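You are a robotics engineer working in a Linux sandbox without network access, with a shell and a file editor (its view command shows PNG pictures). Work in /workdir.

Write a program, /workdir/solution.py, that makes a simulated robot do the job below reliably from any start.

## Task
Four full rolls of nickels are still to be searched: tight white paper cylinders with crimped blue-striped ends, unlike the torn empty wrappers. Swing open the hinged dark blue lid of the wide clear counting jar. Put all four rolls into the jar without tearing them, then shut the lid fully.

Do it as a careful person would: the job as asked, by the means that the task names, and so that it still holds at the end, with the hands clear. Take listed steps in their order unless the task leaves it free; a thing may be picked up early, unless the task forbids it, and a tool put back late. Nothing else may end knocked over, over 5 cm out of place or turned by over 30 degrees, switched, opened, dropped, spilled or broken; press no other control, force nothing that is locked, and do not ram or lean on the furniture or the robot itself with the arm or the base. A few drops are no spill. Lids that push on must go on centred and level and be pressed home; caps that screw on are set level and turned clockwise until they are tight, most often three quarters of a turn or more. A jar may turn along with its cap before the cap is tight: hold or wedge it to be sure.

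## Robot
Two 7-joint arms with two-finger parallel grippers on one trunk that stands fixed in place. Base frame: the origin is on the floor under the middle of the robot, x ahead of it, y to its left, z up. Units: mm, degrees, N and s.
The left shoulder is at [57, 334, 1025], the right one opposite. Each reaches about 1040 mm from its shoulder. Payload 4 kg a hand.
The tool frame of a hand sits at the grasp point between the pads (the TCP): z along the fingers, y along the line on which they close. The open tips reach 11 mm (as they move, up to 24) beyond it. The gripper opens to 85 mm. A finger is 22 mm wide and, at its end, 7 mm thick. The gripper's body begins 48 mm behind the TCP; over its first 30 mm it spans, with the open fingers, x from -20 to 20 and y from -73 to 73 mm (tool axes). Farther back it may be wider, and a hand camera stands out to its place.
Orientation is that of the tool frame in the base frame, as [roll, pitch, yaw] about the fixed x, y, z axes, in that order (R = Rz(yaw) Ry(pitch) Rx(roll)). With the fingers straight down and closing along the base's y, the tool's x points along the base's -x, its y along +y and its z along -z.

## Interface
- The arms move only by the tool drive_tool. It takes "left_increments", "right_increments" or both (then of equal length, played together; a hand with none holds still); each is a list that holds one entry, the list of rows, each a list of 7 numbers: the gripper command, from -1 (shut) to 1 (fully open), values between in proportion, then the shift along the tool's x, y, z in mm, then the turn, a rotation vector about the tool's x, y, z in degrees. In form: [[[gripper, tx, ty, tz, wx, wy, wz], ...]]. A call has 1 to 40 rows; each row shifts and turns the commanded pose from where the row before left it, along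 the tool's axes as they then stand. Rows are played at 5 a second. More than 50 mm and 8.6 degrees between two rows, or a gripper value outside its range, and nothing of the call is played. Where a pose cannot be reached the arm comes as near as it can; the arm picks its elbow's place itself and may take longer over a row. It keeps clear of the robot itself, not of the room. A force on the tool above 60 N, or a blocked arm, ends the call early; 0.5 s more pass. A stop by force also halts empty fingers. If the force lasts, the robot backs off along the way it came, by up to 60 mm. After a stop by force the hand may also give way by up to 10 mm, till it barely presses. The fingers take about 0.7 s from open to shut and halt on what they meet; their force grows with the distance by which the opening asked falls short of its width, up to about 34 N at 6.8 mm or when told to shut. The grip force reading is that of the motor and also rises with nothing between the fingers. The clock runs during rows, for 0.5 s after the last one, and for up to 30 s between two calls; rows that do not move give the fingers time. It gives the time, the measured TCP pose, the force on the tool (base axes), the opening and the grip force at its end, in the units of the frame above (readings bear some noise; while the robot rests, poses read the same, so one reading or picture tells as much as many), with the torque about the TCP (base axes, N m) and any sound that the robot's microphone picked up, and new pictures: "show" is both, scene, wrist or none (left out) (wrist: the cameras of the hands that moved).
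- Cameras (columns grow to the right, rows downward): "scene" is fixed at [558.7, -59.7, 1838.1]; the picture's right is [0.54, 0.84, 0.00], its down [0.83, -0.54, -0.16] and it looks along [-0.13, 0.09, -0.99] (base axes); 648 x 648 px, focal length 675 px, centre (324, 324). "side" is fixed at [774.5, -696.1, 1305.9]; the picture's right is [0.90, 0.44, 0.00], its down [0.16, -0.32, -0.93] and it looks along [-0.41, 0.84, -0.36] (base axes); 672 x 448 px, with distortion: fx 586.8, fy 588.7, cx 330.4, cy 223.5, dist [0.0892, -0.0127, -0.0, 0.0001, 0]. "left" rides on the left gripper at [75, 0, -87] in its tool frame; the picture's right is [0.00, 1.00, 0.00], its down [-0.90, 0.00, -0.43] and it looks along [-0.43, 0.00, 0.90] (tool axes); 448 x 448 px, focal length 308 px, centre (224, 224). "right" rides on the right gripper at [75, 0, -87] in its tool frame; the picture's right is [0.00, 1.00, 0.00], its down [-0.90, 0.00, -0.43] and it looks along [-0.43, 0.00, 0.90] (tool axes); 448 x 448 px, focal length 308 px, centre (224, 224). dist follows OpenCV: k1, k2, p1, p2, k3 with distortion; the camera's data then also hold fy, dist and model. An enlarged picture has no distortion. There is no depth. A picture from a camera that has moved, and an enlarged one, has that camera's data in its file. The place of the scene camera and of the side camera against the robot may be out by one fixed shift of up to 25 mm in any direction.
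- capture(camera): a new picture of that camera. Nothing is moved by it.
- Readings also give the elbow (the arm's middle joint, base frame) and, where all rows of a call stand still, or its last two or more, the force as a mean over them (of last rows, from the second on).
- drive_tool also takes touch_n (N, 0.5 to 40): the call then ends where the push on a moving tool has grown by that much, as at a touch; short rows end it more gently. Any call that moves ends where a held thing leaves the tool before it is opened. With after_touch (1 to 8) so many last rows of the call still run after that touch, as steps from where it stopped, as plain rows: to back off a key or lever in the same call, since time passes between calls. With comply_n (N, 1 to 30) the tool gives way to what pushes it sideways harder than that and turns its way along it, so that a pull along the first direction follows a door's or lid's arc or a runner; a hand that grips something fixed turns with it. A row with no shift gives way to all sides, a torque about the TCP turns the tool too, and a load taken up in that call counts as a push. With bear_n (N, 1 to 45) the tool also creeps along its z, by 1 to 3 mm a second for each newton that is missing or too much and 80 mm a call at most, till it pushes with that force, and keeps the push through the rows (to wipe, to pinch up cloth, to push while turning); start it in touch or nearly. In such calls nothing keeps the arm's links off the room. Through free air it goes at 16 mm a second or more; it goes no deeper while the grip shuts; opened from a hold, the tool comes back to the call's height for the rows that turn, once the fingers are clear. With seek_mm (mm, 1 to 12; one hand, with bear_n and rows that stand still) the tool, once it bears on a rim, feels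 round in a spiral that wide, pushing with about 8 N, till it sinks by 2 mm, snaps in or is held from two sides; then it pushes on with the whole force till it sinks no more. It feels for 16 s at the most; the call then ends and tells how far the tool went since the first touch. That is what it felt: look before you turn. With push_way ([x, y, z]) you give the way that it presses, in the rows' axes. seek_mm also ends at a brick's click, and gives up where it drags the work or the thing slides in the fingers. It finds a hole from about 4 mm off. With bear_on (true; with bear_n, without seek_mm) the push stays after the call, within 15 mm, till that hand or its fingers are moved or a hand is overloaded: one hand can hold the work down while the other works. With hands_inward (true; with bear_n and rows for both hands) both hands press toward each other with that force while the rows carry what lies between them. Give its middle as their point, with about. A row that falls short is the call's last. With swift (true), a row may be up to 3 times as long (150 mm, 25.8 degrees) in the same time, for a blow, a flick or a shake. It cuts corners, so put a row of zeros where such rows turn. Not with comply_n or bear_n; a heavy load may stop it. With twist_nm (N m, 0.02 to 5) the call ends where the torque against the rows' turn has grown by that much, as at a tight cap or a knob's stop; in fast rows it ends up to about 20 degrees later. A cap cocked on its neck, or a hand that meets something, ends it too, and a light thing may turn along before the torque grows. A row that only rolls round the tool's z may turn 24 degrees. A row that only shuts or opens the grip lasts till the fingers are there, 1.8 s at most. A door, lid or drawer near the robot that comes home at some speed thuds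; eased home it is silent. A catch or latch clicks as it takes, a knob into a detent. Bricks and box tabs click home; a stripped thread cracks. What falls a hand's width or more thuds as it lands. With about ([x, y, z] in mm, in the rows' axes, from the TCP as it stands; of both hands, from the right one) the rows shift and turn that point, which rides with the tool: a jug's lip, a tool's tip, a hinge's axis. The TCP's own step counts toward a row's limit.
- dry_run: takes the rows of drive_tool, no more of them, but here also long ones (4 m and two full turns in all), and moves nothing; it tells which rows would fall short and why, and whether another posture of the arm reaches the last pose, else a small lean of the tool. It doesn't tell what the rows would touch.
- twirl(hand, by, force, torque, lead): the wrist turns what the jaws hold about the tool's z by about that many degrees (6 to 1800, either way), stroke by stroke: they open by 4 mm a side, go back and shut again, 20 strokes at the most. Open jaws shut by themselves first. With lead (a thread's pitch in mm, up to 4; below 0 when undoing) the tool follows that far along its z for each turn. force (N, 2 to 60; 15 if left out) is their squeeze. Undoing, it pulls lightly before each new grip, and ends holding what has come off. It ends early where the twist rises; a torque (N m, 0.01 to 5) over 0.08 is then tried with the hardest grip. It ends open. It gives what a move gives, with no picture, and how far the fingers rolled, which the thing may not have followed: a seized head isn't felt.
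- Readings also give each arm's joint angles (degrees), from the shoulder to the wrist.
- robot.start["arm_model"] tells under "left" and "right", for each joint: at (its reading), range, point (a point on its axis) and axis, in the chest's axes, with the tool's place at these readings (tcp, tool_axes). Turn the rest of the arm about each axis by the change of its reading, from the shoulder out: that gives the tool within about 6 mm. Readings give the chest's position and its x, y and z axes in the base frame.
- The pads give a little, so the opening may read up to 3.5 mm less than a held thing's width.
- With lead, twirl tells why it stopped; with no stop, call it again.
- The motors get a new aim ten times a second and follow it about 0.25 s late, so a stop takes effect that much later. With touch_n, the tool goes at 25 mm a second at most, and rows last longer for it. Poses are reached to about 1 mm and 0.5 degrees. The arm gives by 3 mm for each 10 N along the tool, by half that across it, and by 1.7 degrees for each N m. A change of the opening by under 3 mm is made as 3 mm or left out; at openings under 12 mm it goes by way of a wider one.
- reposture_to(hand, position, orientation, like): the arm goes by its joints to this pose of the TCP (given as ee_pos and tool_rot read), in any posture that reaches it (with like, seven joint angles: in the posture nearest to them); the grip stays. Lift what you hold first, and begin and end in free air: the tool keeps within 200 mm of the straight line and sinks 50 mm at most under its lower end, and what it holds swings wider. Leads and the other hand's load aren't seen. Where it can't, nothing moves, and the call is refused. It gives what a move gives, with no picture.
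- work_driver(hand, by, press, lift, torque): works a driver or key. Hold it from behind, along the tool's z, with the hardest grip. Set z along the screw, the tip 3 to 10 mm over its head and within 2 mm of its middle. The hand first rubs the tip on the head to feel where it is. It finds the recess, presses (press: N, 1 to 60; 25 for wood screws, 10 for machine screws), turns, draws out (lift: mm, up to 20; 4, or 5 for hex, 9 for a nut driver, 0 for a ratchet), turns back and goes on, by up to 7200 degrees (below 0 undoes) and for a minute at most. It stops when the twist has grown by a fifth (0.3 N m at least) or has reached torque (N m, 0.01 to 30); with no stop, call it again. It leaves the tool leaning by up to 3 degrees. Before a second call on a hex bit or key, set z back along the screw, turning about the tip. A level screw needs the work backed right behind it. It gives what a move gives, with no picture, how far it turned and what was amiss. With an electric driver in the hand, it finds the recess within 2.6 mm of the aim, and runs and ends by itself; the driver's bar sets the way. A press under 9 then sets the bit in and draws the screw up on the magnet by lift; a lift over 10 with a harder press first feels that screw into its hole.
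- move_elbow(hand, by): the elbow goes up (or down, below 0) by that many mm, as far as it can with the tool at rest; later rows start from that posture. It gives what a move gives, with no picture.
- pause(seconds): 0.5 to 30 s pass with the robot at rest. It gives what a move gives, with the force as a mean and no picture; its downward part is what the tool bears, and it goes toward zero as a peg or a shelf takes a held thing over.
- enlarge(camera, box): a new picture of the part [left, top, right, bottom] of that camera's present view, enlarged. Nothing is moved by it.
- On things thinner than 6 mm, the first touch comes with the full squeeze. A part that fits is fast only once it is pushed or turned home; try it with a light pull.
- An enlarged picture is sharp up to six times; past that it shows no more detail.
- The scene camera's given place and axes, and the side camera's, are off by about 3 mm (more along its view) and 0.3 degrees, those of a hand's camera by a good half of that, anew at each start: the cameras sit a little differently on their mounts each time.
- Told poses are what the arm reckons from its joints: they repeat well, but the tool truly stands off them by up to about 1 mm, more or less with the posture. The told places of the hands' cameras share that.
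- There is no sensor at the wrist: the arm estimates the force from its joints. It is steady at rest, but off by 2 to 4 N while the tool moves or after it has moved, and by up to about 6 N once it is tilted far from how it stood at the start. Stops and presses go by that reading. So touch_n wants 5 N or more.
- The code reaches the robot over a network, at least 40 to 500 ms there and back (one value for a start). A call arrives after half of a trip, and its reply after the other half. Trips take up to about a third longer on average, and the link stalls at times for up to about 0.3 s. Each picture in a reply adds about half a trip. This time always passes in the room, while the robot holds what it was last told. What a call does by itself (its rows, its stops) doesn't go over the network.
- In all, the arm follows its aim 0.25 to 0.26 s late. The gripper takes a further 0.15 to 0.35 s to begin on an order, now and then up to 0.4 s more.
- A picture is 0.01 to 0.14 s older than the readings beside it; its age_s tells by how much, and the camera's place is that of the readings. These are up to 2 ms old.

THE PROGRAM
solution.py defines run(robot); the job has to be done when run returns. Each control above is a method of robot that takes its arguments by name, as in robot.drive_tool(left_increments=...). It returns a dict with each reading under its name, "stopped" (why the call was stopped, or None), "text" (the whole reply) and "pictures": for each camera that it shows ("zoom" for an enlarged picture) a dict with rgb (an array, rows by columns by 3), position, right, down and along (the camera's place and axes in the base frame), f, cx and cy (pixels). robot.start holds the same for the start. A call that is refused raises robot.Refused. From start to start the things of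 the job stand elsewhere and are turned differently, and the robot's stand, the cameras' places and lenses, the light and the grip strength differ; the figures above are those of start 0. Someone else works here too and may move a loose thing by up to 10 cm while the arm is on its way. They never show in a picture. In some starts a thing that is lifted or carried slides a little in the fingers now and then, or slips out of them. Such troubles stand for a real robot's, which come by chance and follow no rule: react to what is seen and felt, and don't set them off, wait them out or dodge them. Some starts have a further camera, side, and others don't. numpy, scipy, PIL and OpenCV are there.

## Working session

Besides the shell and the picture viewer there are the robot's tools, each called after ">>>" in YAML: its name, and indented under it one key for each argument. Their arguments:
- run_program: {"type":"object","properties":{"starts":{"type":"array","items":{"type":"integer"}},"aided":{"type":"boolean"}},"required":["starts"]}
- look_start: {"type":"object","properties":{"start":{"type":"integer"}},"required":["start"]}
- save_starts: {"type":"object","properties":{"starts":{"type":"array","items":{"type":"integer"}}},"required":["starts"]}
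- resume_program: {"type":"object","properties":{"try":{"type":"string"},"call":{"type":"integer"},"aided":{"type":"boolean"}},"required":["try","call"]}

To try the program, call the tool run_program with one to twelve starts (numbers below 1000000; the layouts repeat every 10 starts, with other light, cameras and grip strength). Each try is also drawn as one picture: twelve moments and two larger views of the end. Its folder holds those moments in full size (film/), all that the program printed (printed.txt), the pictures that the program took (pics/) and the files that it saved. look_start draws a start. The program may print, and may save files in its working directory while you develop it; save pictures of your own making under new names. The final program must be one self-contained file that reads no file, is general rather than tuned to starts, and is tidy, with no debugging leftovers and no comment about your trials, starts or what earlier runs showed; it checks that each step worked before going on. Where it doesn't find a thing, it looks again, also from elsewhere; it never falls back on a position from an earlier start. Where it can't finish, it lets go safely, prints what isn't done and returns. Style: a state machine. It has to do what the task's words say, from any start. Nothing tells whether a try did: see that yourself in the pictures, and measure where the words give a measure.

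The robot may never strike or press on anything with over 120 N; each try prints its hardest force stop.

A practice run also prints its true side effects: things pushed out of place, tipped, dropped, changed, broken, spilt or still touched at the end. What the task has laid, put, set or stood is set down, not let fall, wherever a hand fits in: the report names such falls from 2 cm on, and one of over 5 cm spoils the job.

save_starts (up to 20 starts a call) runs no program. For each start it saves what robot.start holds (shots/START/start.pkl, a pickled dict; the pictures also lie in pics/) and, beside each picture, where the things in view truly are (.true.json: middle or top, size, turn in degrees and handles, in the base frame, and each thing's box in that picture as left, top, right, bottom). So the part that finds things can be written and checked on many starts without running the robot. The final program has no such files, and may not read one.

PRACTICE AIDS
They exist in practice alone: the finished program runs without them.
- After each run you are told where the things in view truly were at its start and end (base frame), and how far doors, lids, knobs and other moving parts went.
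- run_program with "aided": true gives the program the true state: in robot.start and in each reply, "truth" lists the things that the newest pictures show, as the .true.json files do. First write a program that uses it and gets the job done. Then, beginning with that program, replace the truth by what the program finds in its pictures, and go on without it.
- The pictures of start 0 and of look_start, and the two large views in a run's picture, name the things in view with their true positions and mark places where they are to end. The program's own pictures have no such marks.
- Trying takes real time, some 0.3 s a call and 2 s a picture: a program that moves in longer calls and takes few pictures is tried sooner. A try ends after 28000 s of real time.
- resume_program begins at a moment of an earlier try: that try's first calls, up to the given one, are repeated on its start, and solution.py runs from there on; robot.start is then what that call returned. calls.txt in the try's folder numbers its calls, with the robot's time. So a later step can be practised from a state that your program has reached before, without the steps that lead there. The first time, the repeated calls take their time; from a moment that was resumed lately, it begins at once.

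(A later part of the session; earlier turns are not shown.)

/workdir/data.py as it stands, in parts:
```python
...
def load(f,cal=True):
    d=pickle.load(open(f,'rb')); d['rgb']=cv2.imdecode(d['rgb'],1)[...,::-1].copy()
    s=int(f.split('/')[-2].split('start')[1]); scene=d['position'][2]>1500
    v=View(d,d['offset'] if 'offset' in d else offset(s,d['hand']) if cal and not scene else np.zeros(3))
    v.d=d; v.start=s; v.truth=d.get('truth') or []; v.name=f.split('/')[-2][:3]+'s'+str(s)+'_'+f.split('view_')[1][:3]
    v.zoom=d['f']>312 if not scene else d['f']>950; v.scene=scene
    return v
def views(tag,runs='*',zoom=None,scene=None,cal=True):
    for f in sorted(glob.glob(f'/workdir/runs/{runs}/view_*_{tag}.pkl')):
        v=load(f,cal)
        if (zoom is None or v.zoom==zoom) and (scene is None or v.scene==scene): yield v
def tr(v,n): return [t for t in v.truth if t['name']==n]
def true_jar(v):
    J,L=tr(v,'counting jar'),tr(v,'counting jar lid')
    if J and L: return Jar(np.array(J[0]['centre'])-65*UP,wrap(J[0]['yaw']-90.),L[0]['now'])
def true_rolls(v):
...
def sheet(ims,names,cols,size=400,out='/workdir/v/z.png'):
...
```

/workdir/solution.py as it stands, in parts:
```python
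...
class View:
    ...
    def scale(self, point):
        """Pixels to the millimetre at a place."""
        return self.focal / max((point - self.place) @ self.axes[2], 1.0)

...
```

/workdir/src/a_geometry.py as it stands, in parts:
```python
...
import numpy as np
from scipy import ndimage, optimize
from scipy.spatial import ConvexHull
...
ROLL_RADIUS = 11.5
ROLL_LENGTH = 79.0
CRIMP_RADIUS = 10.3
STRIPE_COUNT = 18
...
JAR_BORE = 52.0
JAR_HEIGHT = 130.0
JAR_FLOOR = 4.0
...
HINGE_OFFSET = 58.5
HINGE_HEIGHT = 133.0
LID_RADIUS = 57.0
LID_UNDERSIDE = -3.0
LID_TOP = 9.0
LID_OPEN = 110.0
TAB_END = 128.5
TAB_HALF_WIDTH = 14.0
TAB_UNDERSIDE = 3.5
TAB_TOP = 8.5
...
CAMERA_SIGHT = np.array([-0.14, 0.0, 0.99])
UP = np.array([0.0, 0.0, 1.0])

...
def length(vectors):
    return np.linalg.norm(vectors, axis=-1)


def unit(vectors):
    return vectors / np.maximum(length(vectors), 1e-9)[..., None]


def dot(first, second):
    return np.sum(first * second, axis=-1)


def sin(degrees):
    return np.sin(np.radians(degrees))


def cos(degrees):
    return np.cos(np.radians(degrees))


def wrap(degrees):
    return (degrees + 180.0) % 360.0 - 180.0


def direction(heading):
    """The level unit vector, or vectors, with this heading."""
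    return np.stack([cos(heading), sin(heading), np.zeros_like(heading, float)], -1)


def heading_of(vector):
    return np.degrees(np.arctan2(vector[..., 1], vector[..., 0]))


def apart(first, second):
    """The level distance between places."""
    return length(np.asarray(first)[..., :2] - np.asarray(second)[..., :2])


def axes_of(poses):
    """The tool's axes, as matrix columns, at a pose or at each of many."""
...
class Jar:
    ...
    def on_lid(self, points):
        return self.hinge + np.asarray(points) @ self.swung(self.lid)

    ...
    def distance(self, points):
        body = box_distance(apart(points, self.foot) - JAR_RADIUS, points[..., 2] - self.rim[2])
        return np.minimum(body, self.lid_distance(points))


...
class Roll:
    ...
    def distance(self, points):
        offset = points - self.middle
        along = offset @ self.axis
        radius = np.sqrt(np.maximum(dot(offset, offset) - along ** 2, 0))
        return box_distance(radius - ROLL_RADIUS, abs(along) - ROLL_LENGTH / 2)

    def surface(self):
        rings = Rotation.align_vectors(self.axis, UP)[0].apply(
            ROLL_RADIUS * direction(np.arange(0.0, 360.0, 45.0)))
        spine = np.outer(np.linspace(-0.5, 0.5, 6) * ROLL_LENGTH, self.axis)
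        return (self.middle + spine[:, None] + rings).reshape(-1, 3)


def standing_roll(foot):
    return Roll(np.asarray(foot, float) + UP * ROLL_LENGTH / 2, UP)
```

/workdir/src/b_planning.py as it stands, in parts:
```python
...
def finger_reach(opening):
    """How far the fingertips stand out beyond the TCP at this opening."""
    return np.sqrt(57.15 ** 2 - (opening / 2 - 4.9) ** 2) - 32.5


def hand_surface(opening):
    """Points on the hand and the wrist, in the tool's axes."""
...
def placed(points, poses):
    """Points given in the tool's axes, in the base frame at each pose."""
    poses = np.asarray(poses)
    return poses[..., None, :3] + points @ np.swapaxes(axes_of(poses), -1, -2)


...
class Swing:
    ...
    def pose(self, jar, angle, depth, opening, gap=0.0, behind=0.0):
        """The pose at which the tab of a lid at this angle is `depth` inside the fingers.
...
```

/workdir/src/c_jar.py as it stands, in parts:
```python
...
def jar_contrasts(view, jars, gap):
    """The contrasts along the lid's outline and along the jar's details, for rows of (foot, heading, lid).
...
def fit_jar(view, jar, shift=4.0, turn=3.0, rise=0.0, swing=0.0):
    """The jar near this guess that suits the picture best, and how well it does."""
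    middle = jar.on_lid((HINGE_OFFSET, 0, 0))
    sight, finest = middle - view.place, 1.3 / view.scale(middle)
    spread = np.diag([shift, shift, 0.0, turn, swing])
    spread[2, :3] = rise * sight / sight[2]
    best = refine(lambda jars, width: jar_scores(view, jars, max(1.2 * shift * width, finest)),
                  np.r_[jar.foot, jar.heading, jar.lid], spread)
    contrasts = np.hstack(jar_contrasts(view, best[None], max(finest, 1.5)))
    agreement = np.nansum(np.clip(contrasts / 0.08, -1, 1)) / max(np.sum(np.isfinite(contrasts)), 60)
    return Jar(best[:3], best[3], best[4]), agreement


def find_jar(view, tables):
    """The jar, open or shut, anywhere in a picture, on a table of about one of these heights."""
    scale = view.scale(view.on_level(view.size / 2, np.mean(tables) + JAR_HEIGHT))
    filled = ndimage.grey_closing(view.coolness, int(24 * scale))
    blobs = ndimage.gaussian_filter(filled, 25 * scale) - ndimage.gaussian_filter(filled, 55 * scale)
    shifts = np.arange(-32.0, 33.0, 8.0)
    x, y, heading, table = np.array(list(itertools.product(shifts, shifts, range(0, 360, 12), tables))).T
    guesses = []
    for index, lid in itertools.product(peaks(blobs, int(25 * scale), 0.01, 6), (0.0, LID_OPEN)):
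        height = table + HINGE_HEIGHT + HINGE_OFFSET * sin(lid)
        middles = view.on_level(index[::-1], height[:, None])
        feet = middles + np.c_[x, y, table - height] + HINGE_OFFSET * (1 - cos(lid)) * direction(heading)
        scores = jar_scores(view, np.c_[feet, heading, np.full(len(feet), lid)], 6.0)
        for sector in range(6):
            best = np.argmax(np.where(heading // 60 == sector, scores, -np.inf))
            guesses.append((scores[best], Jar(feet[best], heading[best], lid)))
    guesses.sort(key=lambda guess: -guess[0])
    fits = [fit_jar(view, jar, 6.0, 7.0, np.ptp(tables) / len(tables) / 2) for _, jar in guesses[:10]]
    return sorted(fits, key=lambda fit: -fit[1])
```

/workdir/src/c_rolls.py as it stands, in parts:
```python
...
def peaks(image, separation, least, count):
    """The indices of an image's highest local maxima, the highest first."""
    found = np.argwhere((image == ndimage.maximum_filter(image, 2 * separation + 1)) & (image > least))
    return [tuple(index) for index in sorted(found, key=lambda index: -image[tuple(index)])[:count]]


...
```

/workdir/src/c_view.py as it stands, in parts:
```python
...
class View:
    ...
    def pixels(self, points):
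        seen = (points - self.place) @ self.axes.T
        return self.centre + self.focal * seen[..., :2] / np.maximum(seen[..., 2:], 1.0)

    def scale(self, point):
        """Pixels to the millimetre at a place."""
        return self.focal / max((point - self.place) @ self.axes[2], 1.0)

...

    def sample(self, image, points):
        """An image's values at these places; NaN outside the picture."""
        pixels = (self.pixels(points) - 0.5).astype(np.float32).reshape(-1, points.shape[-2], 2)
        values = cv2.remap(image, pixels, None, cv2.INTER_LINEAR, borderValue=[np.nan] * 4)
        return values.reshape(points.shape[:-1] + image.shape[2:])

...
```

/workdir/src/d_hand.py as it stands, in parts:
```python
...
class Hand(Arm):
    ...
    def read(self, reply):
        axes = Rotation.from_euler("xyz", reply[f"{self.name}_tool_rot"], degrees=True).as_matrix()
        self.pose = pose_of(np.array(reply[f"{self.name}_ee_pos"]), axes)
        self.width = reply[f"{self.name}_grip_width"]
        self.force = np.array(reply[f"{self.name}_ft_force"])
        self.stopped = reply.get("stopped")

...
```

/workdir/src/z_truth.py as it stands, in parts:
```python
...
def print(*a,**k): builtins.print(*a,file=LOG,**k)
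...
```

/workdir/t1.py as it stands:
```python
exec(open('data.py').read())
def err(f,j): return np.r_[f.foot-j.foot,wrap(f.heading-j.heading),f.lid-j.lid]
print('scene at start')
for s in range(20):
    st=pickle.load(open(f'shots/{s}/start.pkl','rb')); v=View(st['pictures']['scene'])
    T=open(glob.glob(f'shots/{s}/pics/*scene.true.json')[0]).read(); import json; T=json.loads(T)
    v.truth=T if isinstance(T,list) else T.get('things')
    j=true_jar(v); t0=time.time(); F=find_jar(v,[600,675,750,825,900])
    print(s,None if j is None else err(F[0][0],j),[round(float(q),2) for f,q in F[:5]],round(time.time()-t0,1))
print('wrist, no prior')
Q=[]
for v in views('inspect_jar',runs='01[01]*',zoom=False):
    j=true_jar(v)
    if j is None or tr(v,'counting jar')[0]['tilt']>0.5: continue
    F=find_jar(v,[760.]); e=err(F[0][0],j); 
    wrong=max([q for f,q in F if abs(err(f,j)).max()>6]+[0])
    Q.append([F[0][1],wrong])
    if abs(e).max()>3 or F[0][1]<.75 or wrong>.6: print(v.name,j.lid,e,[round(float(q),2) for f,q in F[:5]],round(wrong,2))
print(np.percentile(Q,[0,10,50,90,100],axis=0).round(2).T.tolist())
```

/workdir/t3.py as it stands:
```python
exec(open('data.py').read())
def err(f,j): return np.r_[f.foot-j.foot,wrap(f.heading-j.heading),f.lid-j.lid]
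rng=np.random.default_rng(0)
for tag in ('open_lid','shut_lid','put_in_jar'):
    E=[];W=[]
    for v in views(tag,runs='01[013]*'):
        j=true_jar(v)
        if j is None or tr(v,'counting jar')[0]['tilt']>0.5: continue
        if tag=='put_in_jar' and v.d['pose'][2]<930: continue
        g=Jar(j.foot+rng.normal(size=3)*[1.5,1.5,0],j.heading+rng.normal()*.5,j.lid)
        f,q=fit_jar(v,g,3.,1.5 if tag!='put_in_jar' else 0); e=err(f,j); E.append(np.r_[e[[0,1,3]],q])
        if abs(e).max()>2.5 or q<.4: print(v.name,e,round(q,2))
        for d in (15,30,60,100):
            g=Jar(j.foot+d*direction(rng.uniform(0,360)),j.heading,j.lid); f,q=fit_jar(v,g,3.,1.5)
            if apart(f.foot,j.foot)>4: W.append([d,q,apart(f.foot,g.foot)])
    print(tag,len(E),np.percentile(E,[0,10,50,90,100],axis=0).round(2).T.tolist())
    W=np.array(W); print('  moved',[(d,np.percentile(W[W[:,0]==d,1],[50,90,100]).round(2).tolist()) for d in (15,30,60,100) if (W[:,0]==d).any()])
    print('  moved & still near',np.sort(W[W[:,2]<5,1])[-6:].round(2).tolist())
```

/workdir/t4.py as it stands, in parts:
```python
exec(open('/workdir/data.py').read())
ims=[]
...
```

View /workdir/v/z.png

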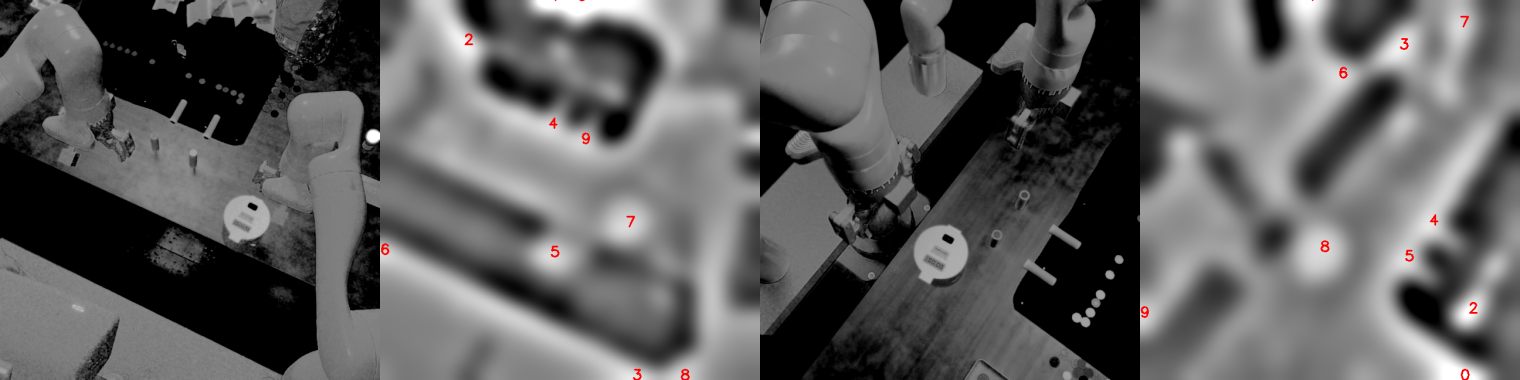

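```bash
cd /workdir && python - <<'E'
s=open('src/c_jar.py').read()
s=s.replace('''    contrasts = np.hstack(jar_contrasts(view, best[None], max(finest, 1.5)))
    agreement = np.nansum(np.clip(contrasts / 0.08, -1, 1)) / max(np.sum(np.isfinite(contrasts)), 60)
    return Jar(best[:3], best[3], best[4]), agreement
''','''    agreement = [np.nansum(np.clip(contrasts / 0.08, -1, 1)) / max(np.sum(np.isfinite(contrasts)), 16)
                 for contrasts in jar_contrasts(view, best[None], max(finest, 1.5))]
    view.q = agreement
    return Jar(best[:3], best[3], best[4]), min(agreement)
''')
s=s.replace('''    filled = ndimage.grey_closing(view.coolness, int(24 * scale))
    blobs = ndimage.gaussian_filter(filled, 25 * scale) - ndimage.gaussian_filter(filled, 55 * scale)
''','''    filled = ndimage.grey_closing(np.fmax(view.coolness, -0.7), int(24 * scale))
    blobs = ndimage.gaussian_filter(filled, 22 * scale, mode="constant", cval=-0.5)
''').replace("peaks(blobs, int(25 * scale), 0.01, 6)","peaks(blobs, int(25 * scale), -0.6, 5)")
open('src/c_jar.py','w').write(s)
s=open('src/c_view.py').read()
s=s.replace('''    def sample(self''','''    def hide(self, points):
        """Leave out the part of the picture that a thing with these points on it covers."""
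        ahead = points[(points - self.place) @ self.axes[2] > 25]
        cv2.fillConvexPoly(self.coolness, cv2.convexHull(self.pixels(ahead).astype(np.int32)), np.nan)

    def sample(self''')
open('src/c_view.py','w').write(s)
s=open('t3.py').read()
s=s.replace("        g=Jar(j.foot+rng.normal(size=3)","""        P=hand_surface(v.d['width']); v.hide(placed(P[P[:,2]>-90],v.d['pose']))
        if v.d['held'] is not None: v.hide(placed(Roll(*v.d['held']).surface(),v.d['pose']))
        g=Jar(j.foot+rng.normal(size=3)""").replace("print(v.name,e,round(q,2))","print(v.name,e,np.round(v.q,2).tolist())").replace('q<.4','q<.55')
open('t3.py','w').write(s)
E
sed -i 's/for f,q in F\[:5\]\],round(time/for f,q in F[:4]],round(time/' t1.py
python t1.py > o1.txt & python t3.py > o3.txt; wait; cat o1.txt o3.txt
```

```text
scene at start
0 [-2.1 14.9 17.3  0.3  0. ] [1.0, 1.0, 0.48, 0.45] 3.1
1 [10.3 12.1  4.   0.5  0. ] [1.0, 1.0, 0.64, 0.59] 2.9
2 [-13.5 -17.7   6.    0.3   0. ] [1.0, 1.0, 0.67, 0.63] 2.8
3 [ -1.5 -11.4  11.5   0.5   0. ] [1.0, 1.0, 0.63, 0.6] 2.9
4 [ 16.3 -10.7   9.3  -0.3   0. ] [1.0, 1.0, 0.67, 0.48] 2.8
5 [-13.  -12.6   7.8   0.7   0. ] [0.87, 0.87, 0.54, 0.43] 2.7
6 [ 13.3 -12.7   0.6  -0.2   0. ] [1.0, 1.0, 0.6, 0.59] 2.9
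7 [14.   6.8  5.4 -0.2  0. ] [1.0, 1.0, 1.0, 0.69] 3.0
8 [-13.1  10.    8.9   0.5   0. ] [1.0, 0.73, 0.71, 0.69] 3.0
9 [ 6.2 -8.7  6.7 -0.1  0. ] [0.99, 0.99, 0.63, 0.55] 3.0
10 [ 18.5  10.1 -16.1  -0.    0. ] [1.0, 1.0, 0.72, 0.71] 3.0
11 [ -3.2 -17.5  12.4   0.3   0. ] [1.0, 1.0, 0.6, 0.57] 2.9
12 [-5.5 22.1 13.2 -0.   0. ] [1.0, 1.0, 0.73, 0.61] 2.9
13 [15.2 -9.1 -5.1 -0.2  0. ] [1.0, 1.0, 0.69, 0.69] 3.1
14 [-14.7   3.7   7.6   0.    0. ] [1.0, 1.0, 1.0, 0.5] 2.9
15 [-14.1  12.    5.8   0.9   0. ] [1.0, 1.0, 0.68, 0.63] 2.9
16 [11.5 11.1  5.8 -0.3  0. ] [1.0, 1.0, 0.68, 0.68] 3.0
17 [  7.  -15.1  11.6  -0.1   0. ] [1.0, 1.0, 1.0, 0.63] 2.8
18 [ 9.2 -4.7  6.5  1.   0. ] [1.0, 1.0, 1.0, 0.66] 3.0
19 [-14.3  -4.8   6.6  -0.4   0. ] [1.0, 1.0, 0.5, 0.48] 3.1
wrist, no prior
010s0_016 -0.0 [-1.1  0.6  0.   0.3  0. ] [1.0, 1.0, 0.67, 0.63, 0.29] 0.67
010s0_111 110.0 [-0.1  0.8  0.  -0.6  0. ] [0.73, 0.73, 0.37, 0.36, 0.32] 0.37
010s0_164 -0.0 [-1.   0.5  0.  -0.5  0. ] [1.0, 1.0, 0.65, 0.37, 0.35] 0.65
011s1_085 110.0 [ 0.2  0.4  0.  -0.7  0. ] [0.7, 0.39, 0.36, 0.27, 0.24] 0.39
011s3_126 110.0 [-1.8 -1.1  0.  -0.4  0. ] [0.72, 0.72, 0.43, 0.32, 0.26] 0.43
011s3_148 110.0 [-1.7  0.8  0.   0.9  0. ] [0.69, 0.41, 0.41, 0.38, 0.36] 0.41
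011s4_016 -0.0 [ 1.2 -0.1  0.  -0.2  0. ] [1.0, 1.0, 0.62, 0.61, 0.33] 0.62
011s4_171 -0.0 [ 1.6 -0.1  0.   0.2  0. ] [1.0, 1.0, 0.63, 0.61, 0.44] 0.63
011s5_015 -0.0 [-1.2 -0.8  0.   0.7  0. ] [0.69, 0.42, 0.4, 0.38, 0.37] 0.42
011s5_170 110.0 [-0.9 -0.2  0.   0.6  0. ] [0.74, 0.74, 0.4, 0.28, 0.16] 0.4
011s9_015 -0.0 [-0.1 -0.2  0.  -0.4  0. ] [1.0, 1.0, 0.64, 0.62, 0.31] 0.64
011s9_195 -0.0 [ 0.3  0.4  0.  -0.2  0. ] [1.0, 1.0, 0.66, 0.63, 0.48] 0.66
[[0.69, 0.76, 0.88, 1.0, 1.0], [0.22, 0.3, 0.41, 0.6, 0.67]]
010s0_020 [-1.5  0.7  0.   2.8  0. ] [0.98, 0.98]
011s2_020 [-2.5  3.7  0.   1.4  0. ] [0.11999999731779099, 0.0]
013s0_020 [-1.1  0.1  0.   3.3  0. ] [1.0, 1.0]
open_lid 20 [[-2.53, -1.52, 0.54, 1.8, 2.24], [-1.88, -1.76, -0.59, 1.29, 3.69], [-1.47, -1.39, 0.67, 1.54, 3.26], [0.0, 0.84, 0.99, 1.0, 1.0]]
  moved [(15, [-0.0, -0.0, -0.0]), (30, [0.05, 0.28, 0.32]), (60, [0.18, 0.29, 0.39]), (100, [0.15, 0.27, 0.41])]
  moved & still near [0.05, 0.18, 0.21, 0.22, 0.32, 0.39]
010s0_156 [-0.1  0.9  0.  -0.5  0. ] [0.91, 0.01]
011s1_167 [ 0.2  0.1  0.  -0.3  0. ] [0.93, 0.06]
011s2_175 [ 0.3  1.6  0.  -2.7  0. ] [0.0, 0.0]
011s4_164 [ 1.7  1.2  0.  -0.7  0. ] [0.79, 0.42]
011s5_176 [ 0.9 -0.2  0.  -0.3  0. ] [1.0, -0.0]
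011s6_177 [-0.4  1.1  0.   0.8  0. ] [1.0, 0.08]
011s8_169 [ 0.2  0.3  0.  -0.1  0. ] [0.92, 0.19]
011s9_188 [ 1.6  0.1  0.  -0.   0. ] [0.86, 0.22]
shut_lid 8 [[-0.39, -0.22, 0.27, 1.63, 1.71], [-0.23, -0.03, 0.6, 1.35, 1.59], [-2.67, -1.26, -0.3, 0.21, 0.78], [-0.0, -0.0, 0.07, 0.28, 0.42]]
  moved [(15, [0.05, 0.15, 0.2]), (30, [0.16, 0.2, 0.23]), (60, [0.06, 0.34, 0.46]), (100, [0.08, 0.19, 0.27])]
  moved & still near [0.0, 0.0, 0.01, 0.23, 0.27, 0.29]
010s0_062 [-0.9 -0.4  0.   0.6  0. ] [1.0, 0.39]
010s0_103 [ 0.7 -0.7  0.   0.6  0. ] [1.0, 0.39]
010s0_144 [-0.2  0.6  0.  -0.2  0. ] [0.0, 0.77]
011s1_079 [ 0.6 -0.1  0.  -0.   0. ] [0.44, 0.49]
011s1_156 [-0.  -0.7  0.   0.2  0. ] [0.56, 0.48]
011s2_062 [-2.2  0.4  0.  -0.3  0. ] [0.31, 0.73]
011s2_084 [-1.4 -0.1  0.  -0.1  0. ] [0.55, 0.54]
011s2_125 [-0.6 -0.9  0.   0.1  0. ] [1.0, 0.5]
011s2_162 [-0.1 -0.1  0.   0.6  0. ] [0.44, 0.64]
011s3_060 [-3.1 -0.1  0.   0.2  0. ] [0.0, 0.64]
011s3_082 [-2.8  0.   0.   0.   0. ] [1.0, 0.58]
011s3_141 [-1.6  0.8  0.   0.2  0. ] [1.0, 0.42]
011s4_058 [ 1.   1.1  0.  -0.1  0. ] [0.44, 0.64]
011s4_154 [ 2.4 -0.1  0.  -0.3  0. ] [0.75, 0.28]
011s5_060 [ 1.3  0.9  0.  -0.3  0. ] [0.56, 0.48]
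011s5_122 [ 0.6 -1.1  0.  -0.2  0. ] [1.0, 0.55]
011s5_163 [ 0.4 -1.9  0.   0.2  0. ] [0.31, 0.65]
011s6_061 [-1.1  1.3  0.   0.6  0. ] [0.0, 0.69]
011s6_123 [ 1.4  0.8  0.  -0.1  0. ] [1.0, 0.42]
011s6_164 [ 0.2  0.7  0.  -0.4  0. ] [0.87, 0.38]
011s7_061 [ 0.2  1.1  0.  -0.3  0. ] [0.25, 0.56]
011s7_082 [0.3 1.6 0.  0.1 0. ] [0.62, 0.49]
011s7_122 [ 0.3 -0.3  0.  -0.4  0. ] [0.97, 0.39]
011s7_162 [-0.8  0.8  0.   0.6  0. ] [0.31, 0.33]
011s8_059 [-1.3 -0.5  0.  -0.4  0. ] [0.0, 0.49]
011s8_080 [-1.4  0.8  0.   0.2  0. ] [0.62, 0.39]
011s8_120 [-0.1  1.4  0.  -0.2  0. ] [1.0, 0.44]
011s8_159 [ 0.2 -0.4  0.  -0.9  0. ] [1.0, 0.39]
011s9_076 [ 0.3 -0.1  0.   0.1  0. ] [1.0, 0.52]
011s9_117 [ 1.1 -0.4  0.  -0.1  0. ] [0.19, 0.47]
011s9_177 [0.  0.8 0.  0.1 0. ] [1.0, 0.52]
put_in_jar 39 [[-3.06, -1.47, 0.25, 1.32, 2.39], [-1.94, -0.77, -0.06, 1.11, 1.61], [-0.94, -0.4, -0.0, 0.58, 1.01], [0.0, 0.15, 0.44, 0.59, 0.69]]
  moved [(15, [0.12, 0.38, 0.52]), (30, [0.09, 0.21, 0.26]), (60, [0.09, 0.18, 0.24]), (100, [0.0, 0.14, 0.22])]
  moved & still near [0.18, 0.19, 0.19, 0.21, 0.26, 0.26]
```

```bash
cd /workdir && cat > t3.py <<'E'
exec(open('data.py').read())
def err(f,j): return np.r_[f.foot-j.foot,wrap(f.heading-j.heading),f.lid-j.lid]
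rng=np.random.default_rng(0)
def Q(v,f):
    o,d=jar_contrasts(v,np.r_[f.foot,f.heading,f.lid][None],max(1.3/v.scale(f.rim),1.5))
    g=lambda c,n: np.nansum(np.clip(c/.08,-1,1))/max(np.isfinite(c).sum(),n)
    return [g(o,16),g(d,16),g(np.hstack([o,d]),30),g(d[:,:48],16)]
for tag in ('open_lid','shut_lid','put_in_jar'):
    E=[];W=[]
    for v in views(tag,runs='01[013]*'):
        j=true_jar(v)
        if j is None or tr(v,'counting jar')[0]['tilt']>0.5: continue
        if tag=='put_in_jar' and v.d['pose'][2]<930: continue
        P=hand_surface(v.d['width']); P=P[(P[:,2]>-75)&(abs(P[:,0])<21)]
        for sd in (-1,1): v.hide(placed(P[P[:,1]*sd>0],v.d['pose']))
        if v.d['held'] is not None: v.hide(placed(Roll(*v.d['held']).surface(),v.d['pose']))
        g=Jar(j.foot+rng.normal(size=3)*[1.5,1.5,0],j.heading+rng.normal()*.5,j.lid)
        f,q=fit_jar(v,g,3.,0); e=err(f,j); E.append(np.r_[e[[0,1]],Q(v,f)])
        for d in (15,30,45,60,100):
            g=Jar(j.foot+d*direction(rng.uniform(0,360)),j.heading,j.lid); f,q=fit_jar(v,g,3.,0)
            if apart(f.foot,j.foot)>4: W.append([apart(f.foot,g.foot)]+Q(v,f))
    print(tag,len(E)); print('  true',np.percentile(E,[0,10,50,100],axis=0).round(2).T.tolist())
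    W=np.array(W); print('  moved',np.percentile(W[:,1:],[50,90,100],axis=0).round(2).T.tolist())
    print('  moved & near',np.percentile(W[W[:,0]<5,1:],[50,90,100],axis=0).round(2).T.tolist())
E
python t3.py
```

```text
open_lid 20
  true [[-1.85, -1.5, 0.4, 2.45], [-2.18, -1.91, -0.62, 1.38], [0.86, 0.89, 0.97, 1.0], [0.76, 0.79, 1.0, 1.0], [0.88, 0.89, 0.98, 1.0], [0.76, 0.79, 1.0, 1.0]]
  moved [[0.19, 0.37, 0.54], [0.26, 0.44, 0.6], [0.22, 0.34, 0.45], [0.26, 0.44, 0.6]]
  moved & near [[0.18, 0.27, 0.38], [0.2, 0.33, 0.54], [0.21, 0.26, 0.29], [0.2, 0.33, 0.54]]
shut_lid 8
  true [[-0.22, -0.08, 0.29, 1.46], [-0.5, -0.49, 0.32, 1.28], [0.7, 0.75, 0.84, 0.92], [-0.3, -0.1, 0.05, 0.32], [0.33, 0.34, 0.42, 0.52], [-0.03, -0.01, 0.21, 0.5]]
  moved [[0.27, 0.51, 0.74], [0.11, 0.23, 0.3], [0.17, 0.32, 0.35], [0.09, 0.33, 0.68]]
  moved & near [[0.2, 0.29, 0.36], [0.05, 0.22, 0.23], [0.14, 0.19, 0.21], [0.12, 0.22, 0.22]]
put_in_jar 39
  true [[-2.91, -1.52, 0.11, 1.6], [-1.26, -0.75, 0.49, 1.72], [0.41, 0.55, 0.91, 1.0], [0.21, 0.29, 0.48, 0.69], [0.33, 0.43, 0.61, 0.81], [0.03, 0.14, 0.41, 0.7]]
  moved [[0.14, 0.37, 0.62], [0.19, 0.37, 0.69], [0.2, 0.35, 0.6], [0.2, 0.42, 0.77]]
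  moved & near [[0.14, 0.32, 0.6], [0.14, 0.34, 0.63], [0.16, 0.29, 0.52], [0.17, 0.47, 0.73]]
```

```bash
cd /workdir && cat > src/c_view.py <<'E'
# ---------------------------------------------------------------- pictures

class View:
    """A picture with its camera, which truly sits `offset` (in its own axes) off its told place."""

    def __init__(self, picture, offset=(0.0, 0.0, 0.0)):
        rgb = np.asarray(picture["rgb"], np.float32)
        self.axes = np.array([picture["right"], picture["down"], picture["along"]], float)
        self.place = np.array(picture["position"], float) + np.asarray(offset) @ self.axes
        self.focal = picture["f"]
        self.centre = np.array([picture["cx"], picture["cy"]], float)
        self.size = np.array(rgb.shape[1::-1])
        self.logs = np.log(cv2.GaussianBlur(rgb, (0, 0), 0.8) + 8.0)
        red, self.green, self.blue = cv2.split(self.logs)
        self.coolness = np.minimum((self.green + self.blue) / 2, 2 * self.blue - self.green + 0.2) - red

    def pixels(self, points):
        seen = (points - self.place) @ self.axes.T
        return self.centre + self.focal * seen[..., :2] / np.maximum(seen[..., 2:], 1.0)

    def scale(self, point):
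        """Pixels to the millimetre at a place."""
        return self.focal / max((point - self.place) @ self.axes[2], 1.0)

    def on_level(self, pixels, height):
        rays = (np.asarray(pixels) - self.centre) / self.focal @ self.axes[:2] + self.axes[2]
        return self.place + rays * (height - self.place[2]) / np.minimum(rays[..., 2:], -1e-3)

    def shows(self, point, margin):
        return np.all(abs(self.pixels(point) - self.size / 2) < self.size / 2 - margin * self.scale(point))

    def hide(self, points):
        """Blank out the colour where a thing with these points on it covers the picture."""
        ahead = points[(points - self.place) @ self.axes[2] > 25]
        cv2.fillConvexPoly(self.coolness, cv2.convexHull(self.pixels(ahead).astype(np.int32)), np.nan)

    def sample(self, image, points):
        """An image's values at these places; NaN outside the picture."""
        pixels = (self.pixels(points) - 0.5).astype(np.float32).reshape(-1, points.shape[-2], 2)
        values = cv2.remap(image, pixels, None, cv2.INTER_LINEAR, borderValue=[np.nan] * 4)
        return values.reshape(points.shape[:-1] + image.shape[2:])

    def contrasts(self, image, points, tangents, outward, gap):
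        """By how much an image is higher just inside than just outside the edges at these points."""
        normals = unit(np.cross(tangents, points - self.place))
        normals *= gap * np.sign(dot(normals, outward))[..., None]
        return self.sample(image, points - normals) - self.sample(image, points + normals)


def refine(score, guess, spread, rounds=12):
    """Climb a score by a random search that narrows; the score is told how wide it still is."""
    random = np.random.default_rng(0)
    moves = np.diag(spread) if np.ndim(spread) == 1 else np.array(spread, float)
    for width in np.geomspace(1.0, 0.05, rounds):
        tries = guess + random.normal(size=(200, len(moves))) @ moves
        best = tries[np.argsort(-score(tries, width))[:25]]
        guess, moves = best.mean(0), (best - guess) / np.sqrt(len(best))
    return guess


def evidence(contrasts, noise):
    """The mean of many contrasts, of which none counts for much alone."""
    return np.arcsinh(np.nan_to_num(contrasts) / noise).mean(-1)


def agreement(contrasts):
    """1 where all the edges in view are as expected, about 0 where they are there by chance."""
    return np.nansum(np.clip(contrasts / 0.08, -1, 1)) / max(np.isfinite(contrasts).sum(), contrasts.size / 3)


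def peaks(image, separation, least, count):
    """The indices of an image's highest local maxima, the highest first."""
    found = np.argwhere((image == ndimage.maximum_filter(image, 2 * separation + 1)) & (image > least))
    return [tuple(index) for index in sorted(found, key=lambda index: -image[tuple(index)])[:count]]


def level_grid(middle, radius, spacing):
    steps = np.arange(-radius, radius + 0.1, spacing)
    x, y = np.meshgrid(steps, steps, indexing="ij")
    return middle + np.stack([x, y, 0 * x], -1)


def edges(*lines):
    """Points, tangents and outward directions along lines given as (start, end, outward, count)."""
    rows = [(point, unit(np.subtract(end, start, dtype=float)), outward)
            for start, end, outward, count in lines for point in np.linspace(start, end, count)]
    return np.array(rows, float).transpose(1, 0, 2)


def camera_offset(view, pose, opening):
    """How far a hand's camera sits off its told place, going by where it sees the pads' edges."""
    tip, pad = finger_reach(opening) + 0.6, opening / 2
    half = edges(((-10.5, pad, tip - 30), (-10.5, pad, tip - 6), AHEAD, 14),
                 ((-6, pad, tip), (6, pad, tip), UP, 12),
                 ((10, pad + 1.5, tip - 1.6), (10, pad + 5, tip - 1.6), UP, 10),
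                 ((11, pad + 1.5, tip - 33), (11, pad + 1.5, tip - 6), AHEAD, 10),
                 ((11, pad + 6.8, tip - 33), (11, pad + 6.8, tip - 6), AHEAD, 8))
    points, tangents, outward = np.hstack([half, half * [1, -1, 1]]) @ axes_of(pose).T

    def score(offsets, width):
        seen = pose[:3] + points - (offsets @ view.axes)[:, None]
        contrasts = view.contrasts(view.logs, seen, tangents, outward, max(2.5 * width, 0.45))
        return evidence(length(contrasts), 0.15) - (length(offsets) / 30) ** 2

    return refine(score, np.zeros(3), [2.5, 2.5, 4.0])

E
cat > src/c_jar.py <<'E'

# ---------------------------------------------------------------- finding the jar

def circle(radius, headings, middle):
    """Points, tangents and outward directions on a level circle."""
    return np.array([middle + radius * direction(headings), direction(headings + 90), direction(headings)])


def rectangle(along, half_length, half_width, up):
    """The edges of a patch on the lid; the four points toward the hinge come last."""
    near, far, inset = along - half_length, along + half_length, half_width - 2
    return edges(((near + 2, -half_width, up), (far - 2, -half_width, up), (0, -1, 0), 3),
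                 ((near + 2, half_width, up), (far - 2, half_width, up), (0, 1, 0), 3),
                 ((far, -inset, up), (far, inset, up), (1, 0, 0), 4),
                 ((near, -inset, up), (near, inset, up), (-1, 0, 0), 4))


LID_DISC = circle(LID_RADIUS, np.r_[20.0:160.0:8.0, -20.0:-160.0:-8.0], np.array([HINGE_OFFSET, 0, LID_TOP]))
LID_TAB = rectangle(TAB_END - 7, 7, TAB_HALF_WIDTH, TAB_TOP)[:, :-4]
LID_OUTLINE = np.hstack([LID_DISC, LID_TAB])
LID_THICKNESS = np.repeat([LID_TOP - LID_UNDERSIDE, TAB_TOP - TAB_UNDERSIDE],
                          [LID_DISC.shape[1], LID_TAB.shape[1]])
LID_DISPLAY = rectangle(HINGE_OFFSET + 28, 8, 23, LID_TOP + 0.5)
LID_BUTTON = rectangle(HINGE_OFFSET - 30, 6, 11, LID_TOP + 3)
JAR_MOUTH = circle(JAR_BORE, np.arange(0.0, 360.0, 7.5), JAR_HEIGHT * UP)
JAR_BOTTOM = circle(JAR_BORE, np.arange(0.0, 360.0, 15.0), JAR_FLOOR * UP)


def jar_contrasts(view, jars, gap):
    """For rows of (foot, heading, lid): the contrasts along the lid's outline and along finer details.

    The blue lid is cooler in colour than what is around it or set into it,
    and the open jar's rim and bottom are a little cooler than its wall.
    """
    feet, front, angle = jars[:, None, :3], direction(jars[:, 3]), jars[:, 4:]
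    axes = np.stack([cos(angle) * front + sin(angle) * UP, np.cross(UP, front),
                     cos(angle) * UP - sin(angle) * front], 1)
    hinges, normal = feet + HINGE_HEIGHT * UP - HINGE_OFFSET * front[:, None], axes[:, 2:]
    points, tangents, outward = LID_OUTLINE[:, None] @ axes
    to_camera = view.place - hinges - points
    underside = (dot(to_camera, normal) > 0) == (dot(to_camera, outward) > 0)
    points = hinges + points - (underside * LID_THICKNESS)[..., None] * normal
    outline = view.contrasts(view.coolness, points, tangents, outward, gap)
    if angle.mean() < LID_OPEN / 2:
        points, tangents, outward = np.hstack([LID_DISPLAY, LID_BUTTON])[:, None] @ axes
        return outline, -view.contrasts(view.coolness, hinges + points, tangents, outward, gap)
    mouth, bottom = (view.contrasts(view.coolness, feet + points, tangents, outward, gap)
                     for points, tangents, outward in (JAR_MOUTH, JAR_BOTTOM))
    return outline, 3.0 * np.hstack([-mouth, bottom])


def jar_scores(view, jars, gap):
    outline, details = jar_contrasts(view, jars, gap)
    return evidence(outline, 0.06) + 0.6 * evidence(details, 0.06)


def fit_jar(view, jar, shift=4.0, turn=3.0, rise=0.0, swing=0.0):
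    """The jar near this guess that suits the picture best, with its contrasts."""
    middle = jar.on_lid((HINGE_OFFSET, 0, 0))
    sight, finest = middle - view.place, 1.3 / view.scale(middle)
    spread = np.diag([shift, shift, 0.0, turn, swing])
    spread[2, :3] = rise * sight / sight[2]
    best = refine(lambda jars, width: jar_scores(view, jars, max(1.2 * shift * width, finest)),
                  np.r_[jar.foot, jar.heading, jar.lid], spread)
    return Jar(best[:3], best[3], best[4]), jar_contrasts(view, best[None], max(finest, 1.5))


def search_jar(view, tables):
    """The jar, open or shut, anywhere in a picture, on a table of about one of these heights."""
    scale = view.scale(view.on_level(view.size / 2, np.mean(tables) + JAR_HEIGHT))
    filled = ndimage.grey_closing(np.fmax(view.coolness, -0.7), int(24 * scale))
    blobs = ndimage.gaussian_filter(filled, 22 * scale, mode="constant", cval=-0.5)
    shifts = np.arange(-32.0, 33.0, 8.0)
    x, y, heading, table = np.array(list(itertools.product(shifts, shifts, range(0, 360, 12), tables))).T
    guesses = []
    for index, lid in itertools.product(peaks(blobs, int(25 * scale), -0.6, 5), (0.0, LID_OPEN)):
        height = table + HINGE_HEIGHT + HINGE_OFFSET * sin(lid)
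        middles = view.on_level(index[::-1], height[:, None])
        feet = middles + np.c_[x, y, table - height] + HINGE_OFFSET * (1 - cos(lid)) * direction(heading)
        scores = jar_scores(view, np.c_[feet, heading, np.full(len(feet), lid)], 6.0)
        for sector in range(6):
            best = np.argmax(np.where(heading // 60 == sector, scores, -np.inf))
            guesses.append((scores[best], Jar(feet[best], heading[best], lid)))
    found, quality = None, 0.5
    for _, guess in sorted(guesses, key=lambda guess: -guess[0])[:10]:
        jar, contrasts = fit_jar(view, guess, 6.0, 7.0, np.ptp(tables) / len(tables) / 2)
        if min(map(agreement, contrasts)) > quality:
            found, quality = jar, min(map(agreement, contrasts))
    return found

E
cat > src/c_rolls.py <<'E'

# ---------------------------------------------------------------- finding the rolls

def stripes(view, arcs, angles):
    """The strength and the purity of a crimp's stripes along arcs with points five degrees apart."""
    values = view.sample(view.green, arcs)
    ripple = np.nan_to_num(values[..., 2:-2] - (values[..., :-4] + values[..., 4:]) / 2) / 2
    strength = 2 * abs(np.mean(ripple * np.exp(1j * STRIPE_COUNT * np.radians(angles[2:-2])), -1))
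    return strength, strength / np.sqrt(2 * np.mean(ripple ** 2, -1) + 1e-4)


def standing_rolls(view, ground, radius):
    """Rolls that stand around this place, told from coins by the ring of stripes on their end."""
    grid = level_grid(ground + ROLL_LENGTH * UP, radius + 12, 0.5)
    offsets = level_grid(np.zeros(3), 12, 0.5)
    flat = view.sample(view.green, grid)
    flat = np.nan_to_num(flat - cv2.GaussianBlur(flat, (0, 0), 3))
    ring = np.exp(-((length(offsets) - CRIMP_RADIUS) / 0.9) ** 2)
    kernels = [ring * wave(STRIPE_COUNT * heading_of(offsets)) / ring.sum() for wave in (sin, cos)]
    response = np.hypot(*(cv2.filter2D(flat, -1, kernel) for kernel in kernels))
    angles = np.arange(-10.0, 370.0, 5.0)
    crimp = CRIMP_RADIUS * direction(angles)
    rolls = []
    for index in peaks(response, 36, 0.01, 16):
        top = refine(lambda tops, _: stripes(view, tops[:, None] + crimp, angles)[0],
                     grid[index], [0.4, 0.4, 0.0], rounds=3)
        if stripes(view, top + crimp, angles)[1] > 0.74:
            rolls.append(standing_roll(top - ROLL_LENGTH * UP))
    return rolls


def lying_contrasts(view, rolls, gap):
    """For rows of (middle, heading): the contrasts along a lying roll's sides, and its ends' stripes."""
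    middles, axes = rolls[:, None, :3], direction(rolls[:, None, 3])
    sideways = unit(np.cross(axes, view.place - middles))
    spine = middles + np.linspace(-0.42, 0.42, 14)[:, None] * ROLL_LENGTH * axes
    sides = [view.contrasts(view.blue, spine + ROLL_RADIUS * outward, axes, outward, gap)
             for outward in (sideways, -sideways)]
    angles = np.arange(-60.0, 60.0, 5.0)
    arc = ROLL_RADIUS * (cos(angles)[:, None] * np.cross(sideways, axes) + sin(angles)[:, None] * sideways)
    along = (ROLL_LENGTH / 2 - np.array([1.2, 3.0, 4.8]))[:, None] * axes
    bands = np.array([middles - along, middles + along])
    return np.hstack(sides), *stripes(view, bands[..., None, :] + arc[:, None], angles)


def lying_rolls(view, ground, radius):
    """Rolls that lie around this place: straight white bars with stripes at both ends."""
    grid = level_grid(ground + (ROLL_RADIUS + 1.5) * UP, radius + 40, 2.0)
    offsets = level_grid(np.zeros(3), 40, 2.0)
    flat = np.nan_to_num(view.sample(view.blue, grid), nan=np.median(view.blue))
    headings, responses = np.arange(0.0, 180.0, 10.0), []
    for heading in headings:
        along, across = offsets @ direction(heading), offsets @ direction(heading + 90)
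        boxes = [(abs(along) < 36) & (abs(across - place) < half) for place, half in ((0, 9), (17, 4), (-17, 4))]
        body, left, right = (cv2.filter2D(flat, -1, box / box.sum()) for box in boxes)
        responses.append(body - (left + right) / 2 - abs(left - right) / 4)

    def score(tries, width):
        sides, strength, _ = lying_contrasts(view, tries, max(4.0 * width, 0.8))
        return evidence(sides, 0.1) + evidence(np.hstack(strength), 0.08)

    rolls = []
    for index in peaks(np.max(responses, 0), 7, 0.1, 14):
        heading = headings[np.argmax([response[index] for response in responses])]
        spread = [[*5 * direction(heading), 0], [*2 * direction(heading + 90), 0], [0, 0, 0, 4]]
        best = refine(score, np.r_[grid[index], heading], spread)
        sides, strength, purity = lying_contrasts(view, best[None], 1.5)
        if (np.mean(sides > 0.1) > 0.7 and strength.mean(-1).min() > 0.07
                and np.median(purity, -1).min() > 0.55):
            rolls.append(Roll(best[:3], direction(best[3])))
    return rolls


def merged(rolls, others):
    """These rolls, and such of the others as are not one of them seen again."""
    rolls = list(rolls)
    for other in others:
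        if all(apart(other.middle, roll.middle) > 1.8 * ROLL_RADIUS for roll in rolls):
            rolls.append(other)
    return rolls


def search_rolls(view, ground, radius):
    """The rolls around a place. Seen at a slant, a standing one is not taken for a lying one too."""
    standing = standing_rolls(view, ground, radius)
    shadows = [view.on_level(view.pixels(roll.middle), ground[2] + ROLL_RADIUS) for roll in standing]
    return merged(standing, [roll for roll in lying_rolls(view, ground, radius)
                             if all(roll.distance(shadow) > 0 for shadow in shadows)])


def bare_spots(view, jar, rolls):
    """Places between the jar and the rolls where the table shows nothing that would upset a roll."""
    corners = np.vstack([jar.foot + JAR_MOUTH[0]] + [roll.surface() for roll in rolls])
    sides = ConvexHull(corners[:, :2]).equations
    grid = level_grid(jar.foot, 600.0, 20.0).reshape(-1, 3)
    grid = grid[(grid[:, :2] @ sides[:, :2].T + sides[:, 2]).max(1) < -ROLL_RADIUS]
    patch = level_grid(np.zeros(3), 24.0, 3.0).reshape(-1, 3)
    colours = view.sample(view.logs, grid[:, None] + patch[length(patch) < 25])
    return list(grid[np.ptp(colours, axis=1).max(1) < 0.4])

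E
python - <<'E'
s=open('/workdir/src/a_geometry.py').read()
s=s.replace("UP = np.array([0.0, 0.0, 1.0])","AHEAD = np.array([1.0, 0.0, 0.0])\nUP = np.array([0.0, 0.0, 1.0])").replace("from scipy import ndimage, optimize","from scipy import ndimage")
open('/workdir/src/a_geometry.py','w').write(s)
s=open('/workdir/data.py').read()
s=s.replace("    v.d=d;","    v.rgb=d['rgb'].astype(np.float32); v.d=d;")
open('/workdir/data.py','w').write(s)
E
cat > t2.py <<'E'
exec(open('data.py').read())
n=0;bad=0
for tag,sc in (('find_things',True),('take_roll',False)):
    for v in views(tag,runs='01[013]*',zoom=True,scene=sc):
        R=true_rolls(v); c=v.on_level(v.size/2,790); c[2]=760
        F=search_rolls(v,c,130)
        for f in F:
            n+=1
            if not any(apart(f.middle,r.middle)<(32 if sc else 5) and f.stands==r.stands for r in R): print('false',v.name,f.middle)
        for r in R:
            if v.shows(r.top,(45 if r.stands else 70) if sc else (20 if r.stands else 45)) and not any(apart(f.middle,r.middle)<(32 if sc else 5) and f.stands==r.stands for f in F): print('miss',v.name,r.middle,v.pixels(r.top))
print(n)
ims=[]
for v in views('find_things',runs='01[01]*',zoom=False,scene=True):
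    j=true_jar(v); s=search_jar(v,[600,675,750,825,900]); v.place+=j.foot-s.foot
    S=bare_spots(v,j,true_rolls(v)); im=v.rgb.astype(np.uint8)
    for p in S: cv2.circle(im,tuple(v.pixels(p).round().astype(int).tolist()),2,(0,255,0),-1)
    ims.append(im)
sheet(ims,range(10),5,380)
E
python t2.py
```

```text
177
```

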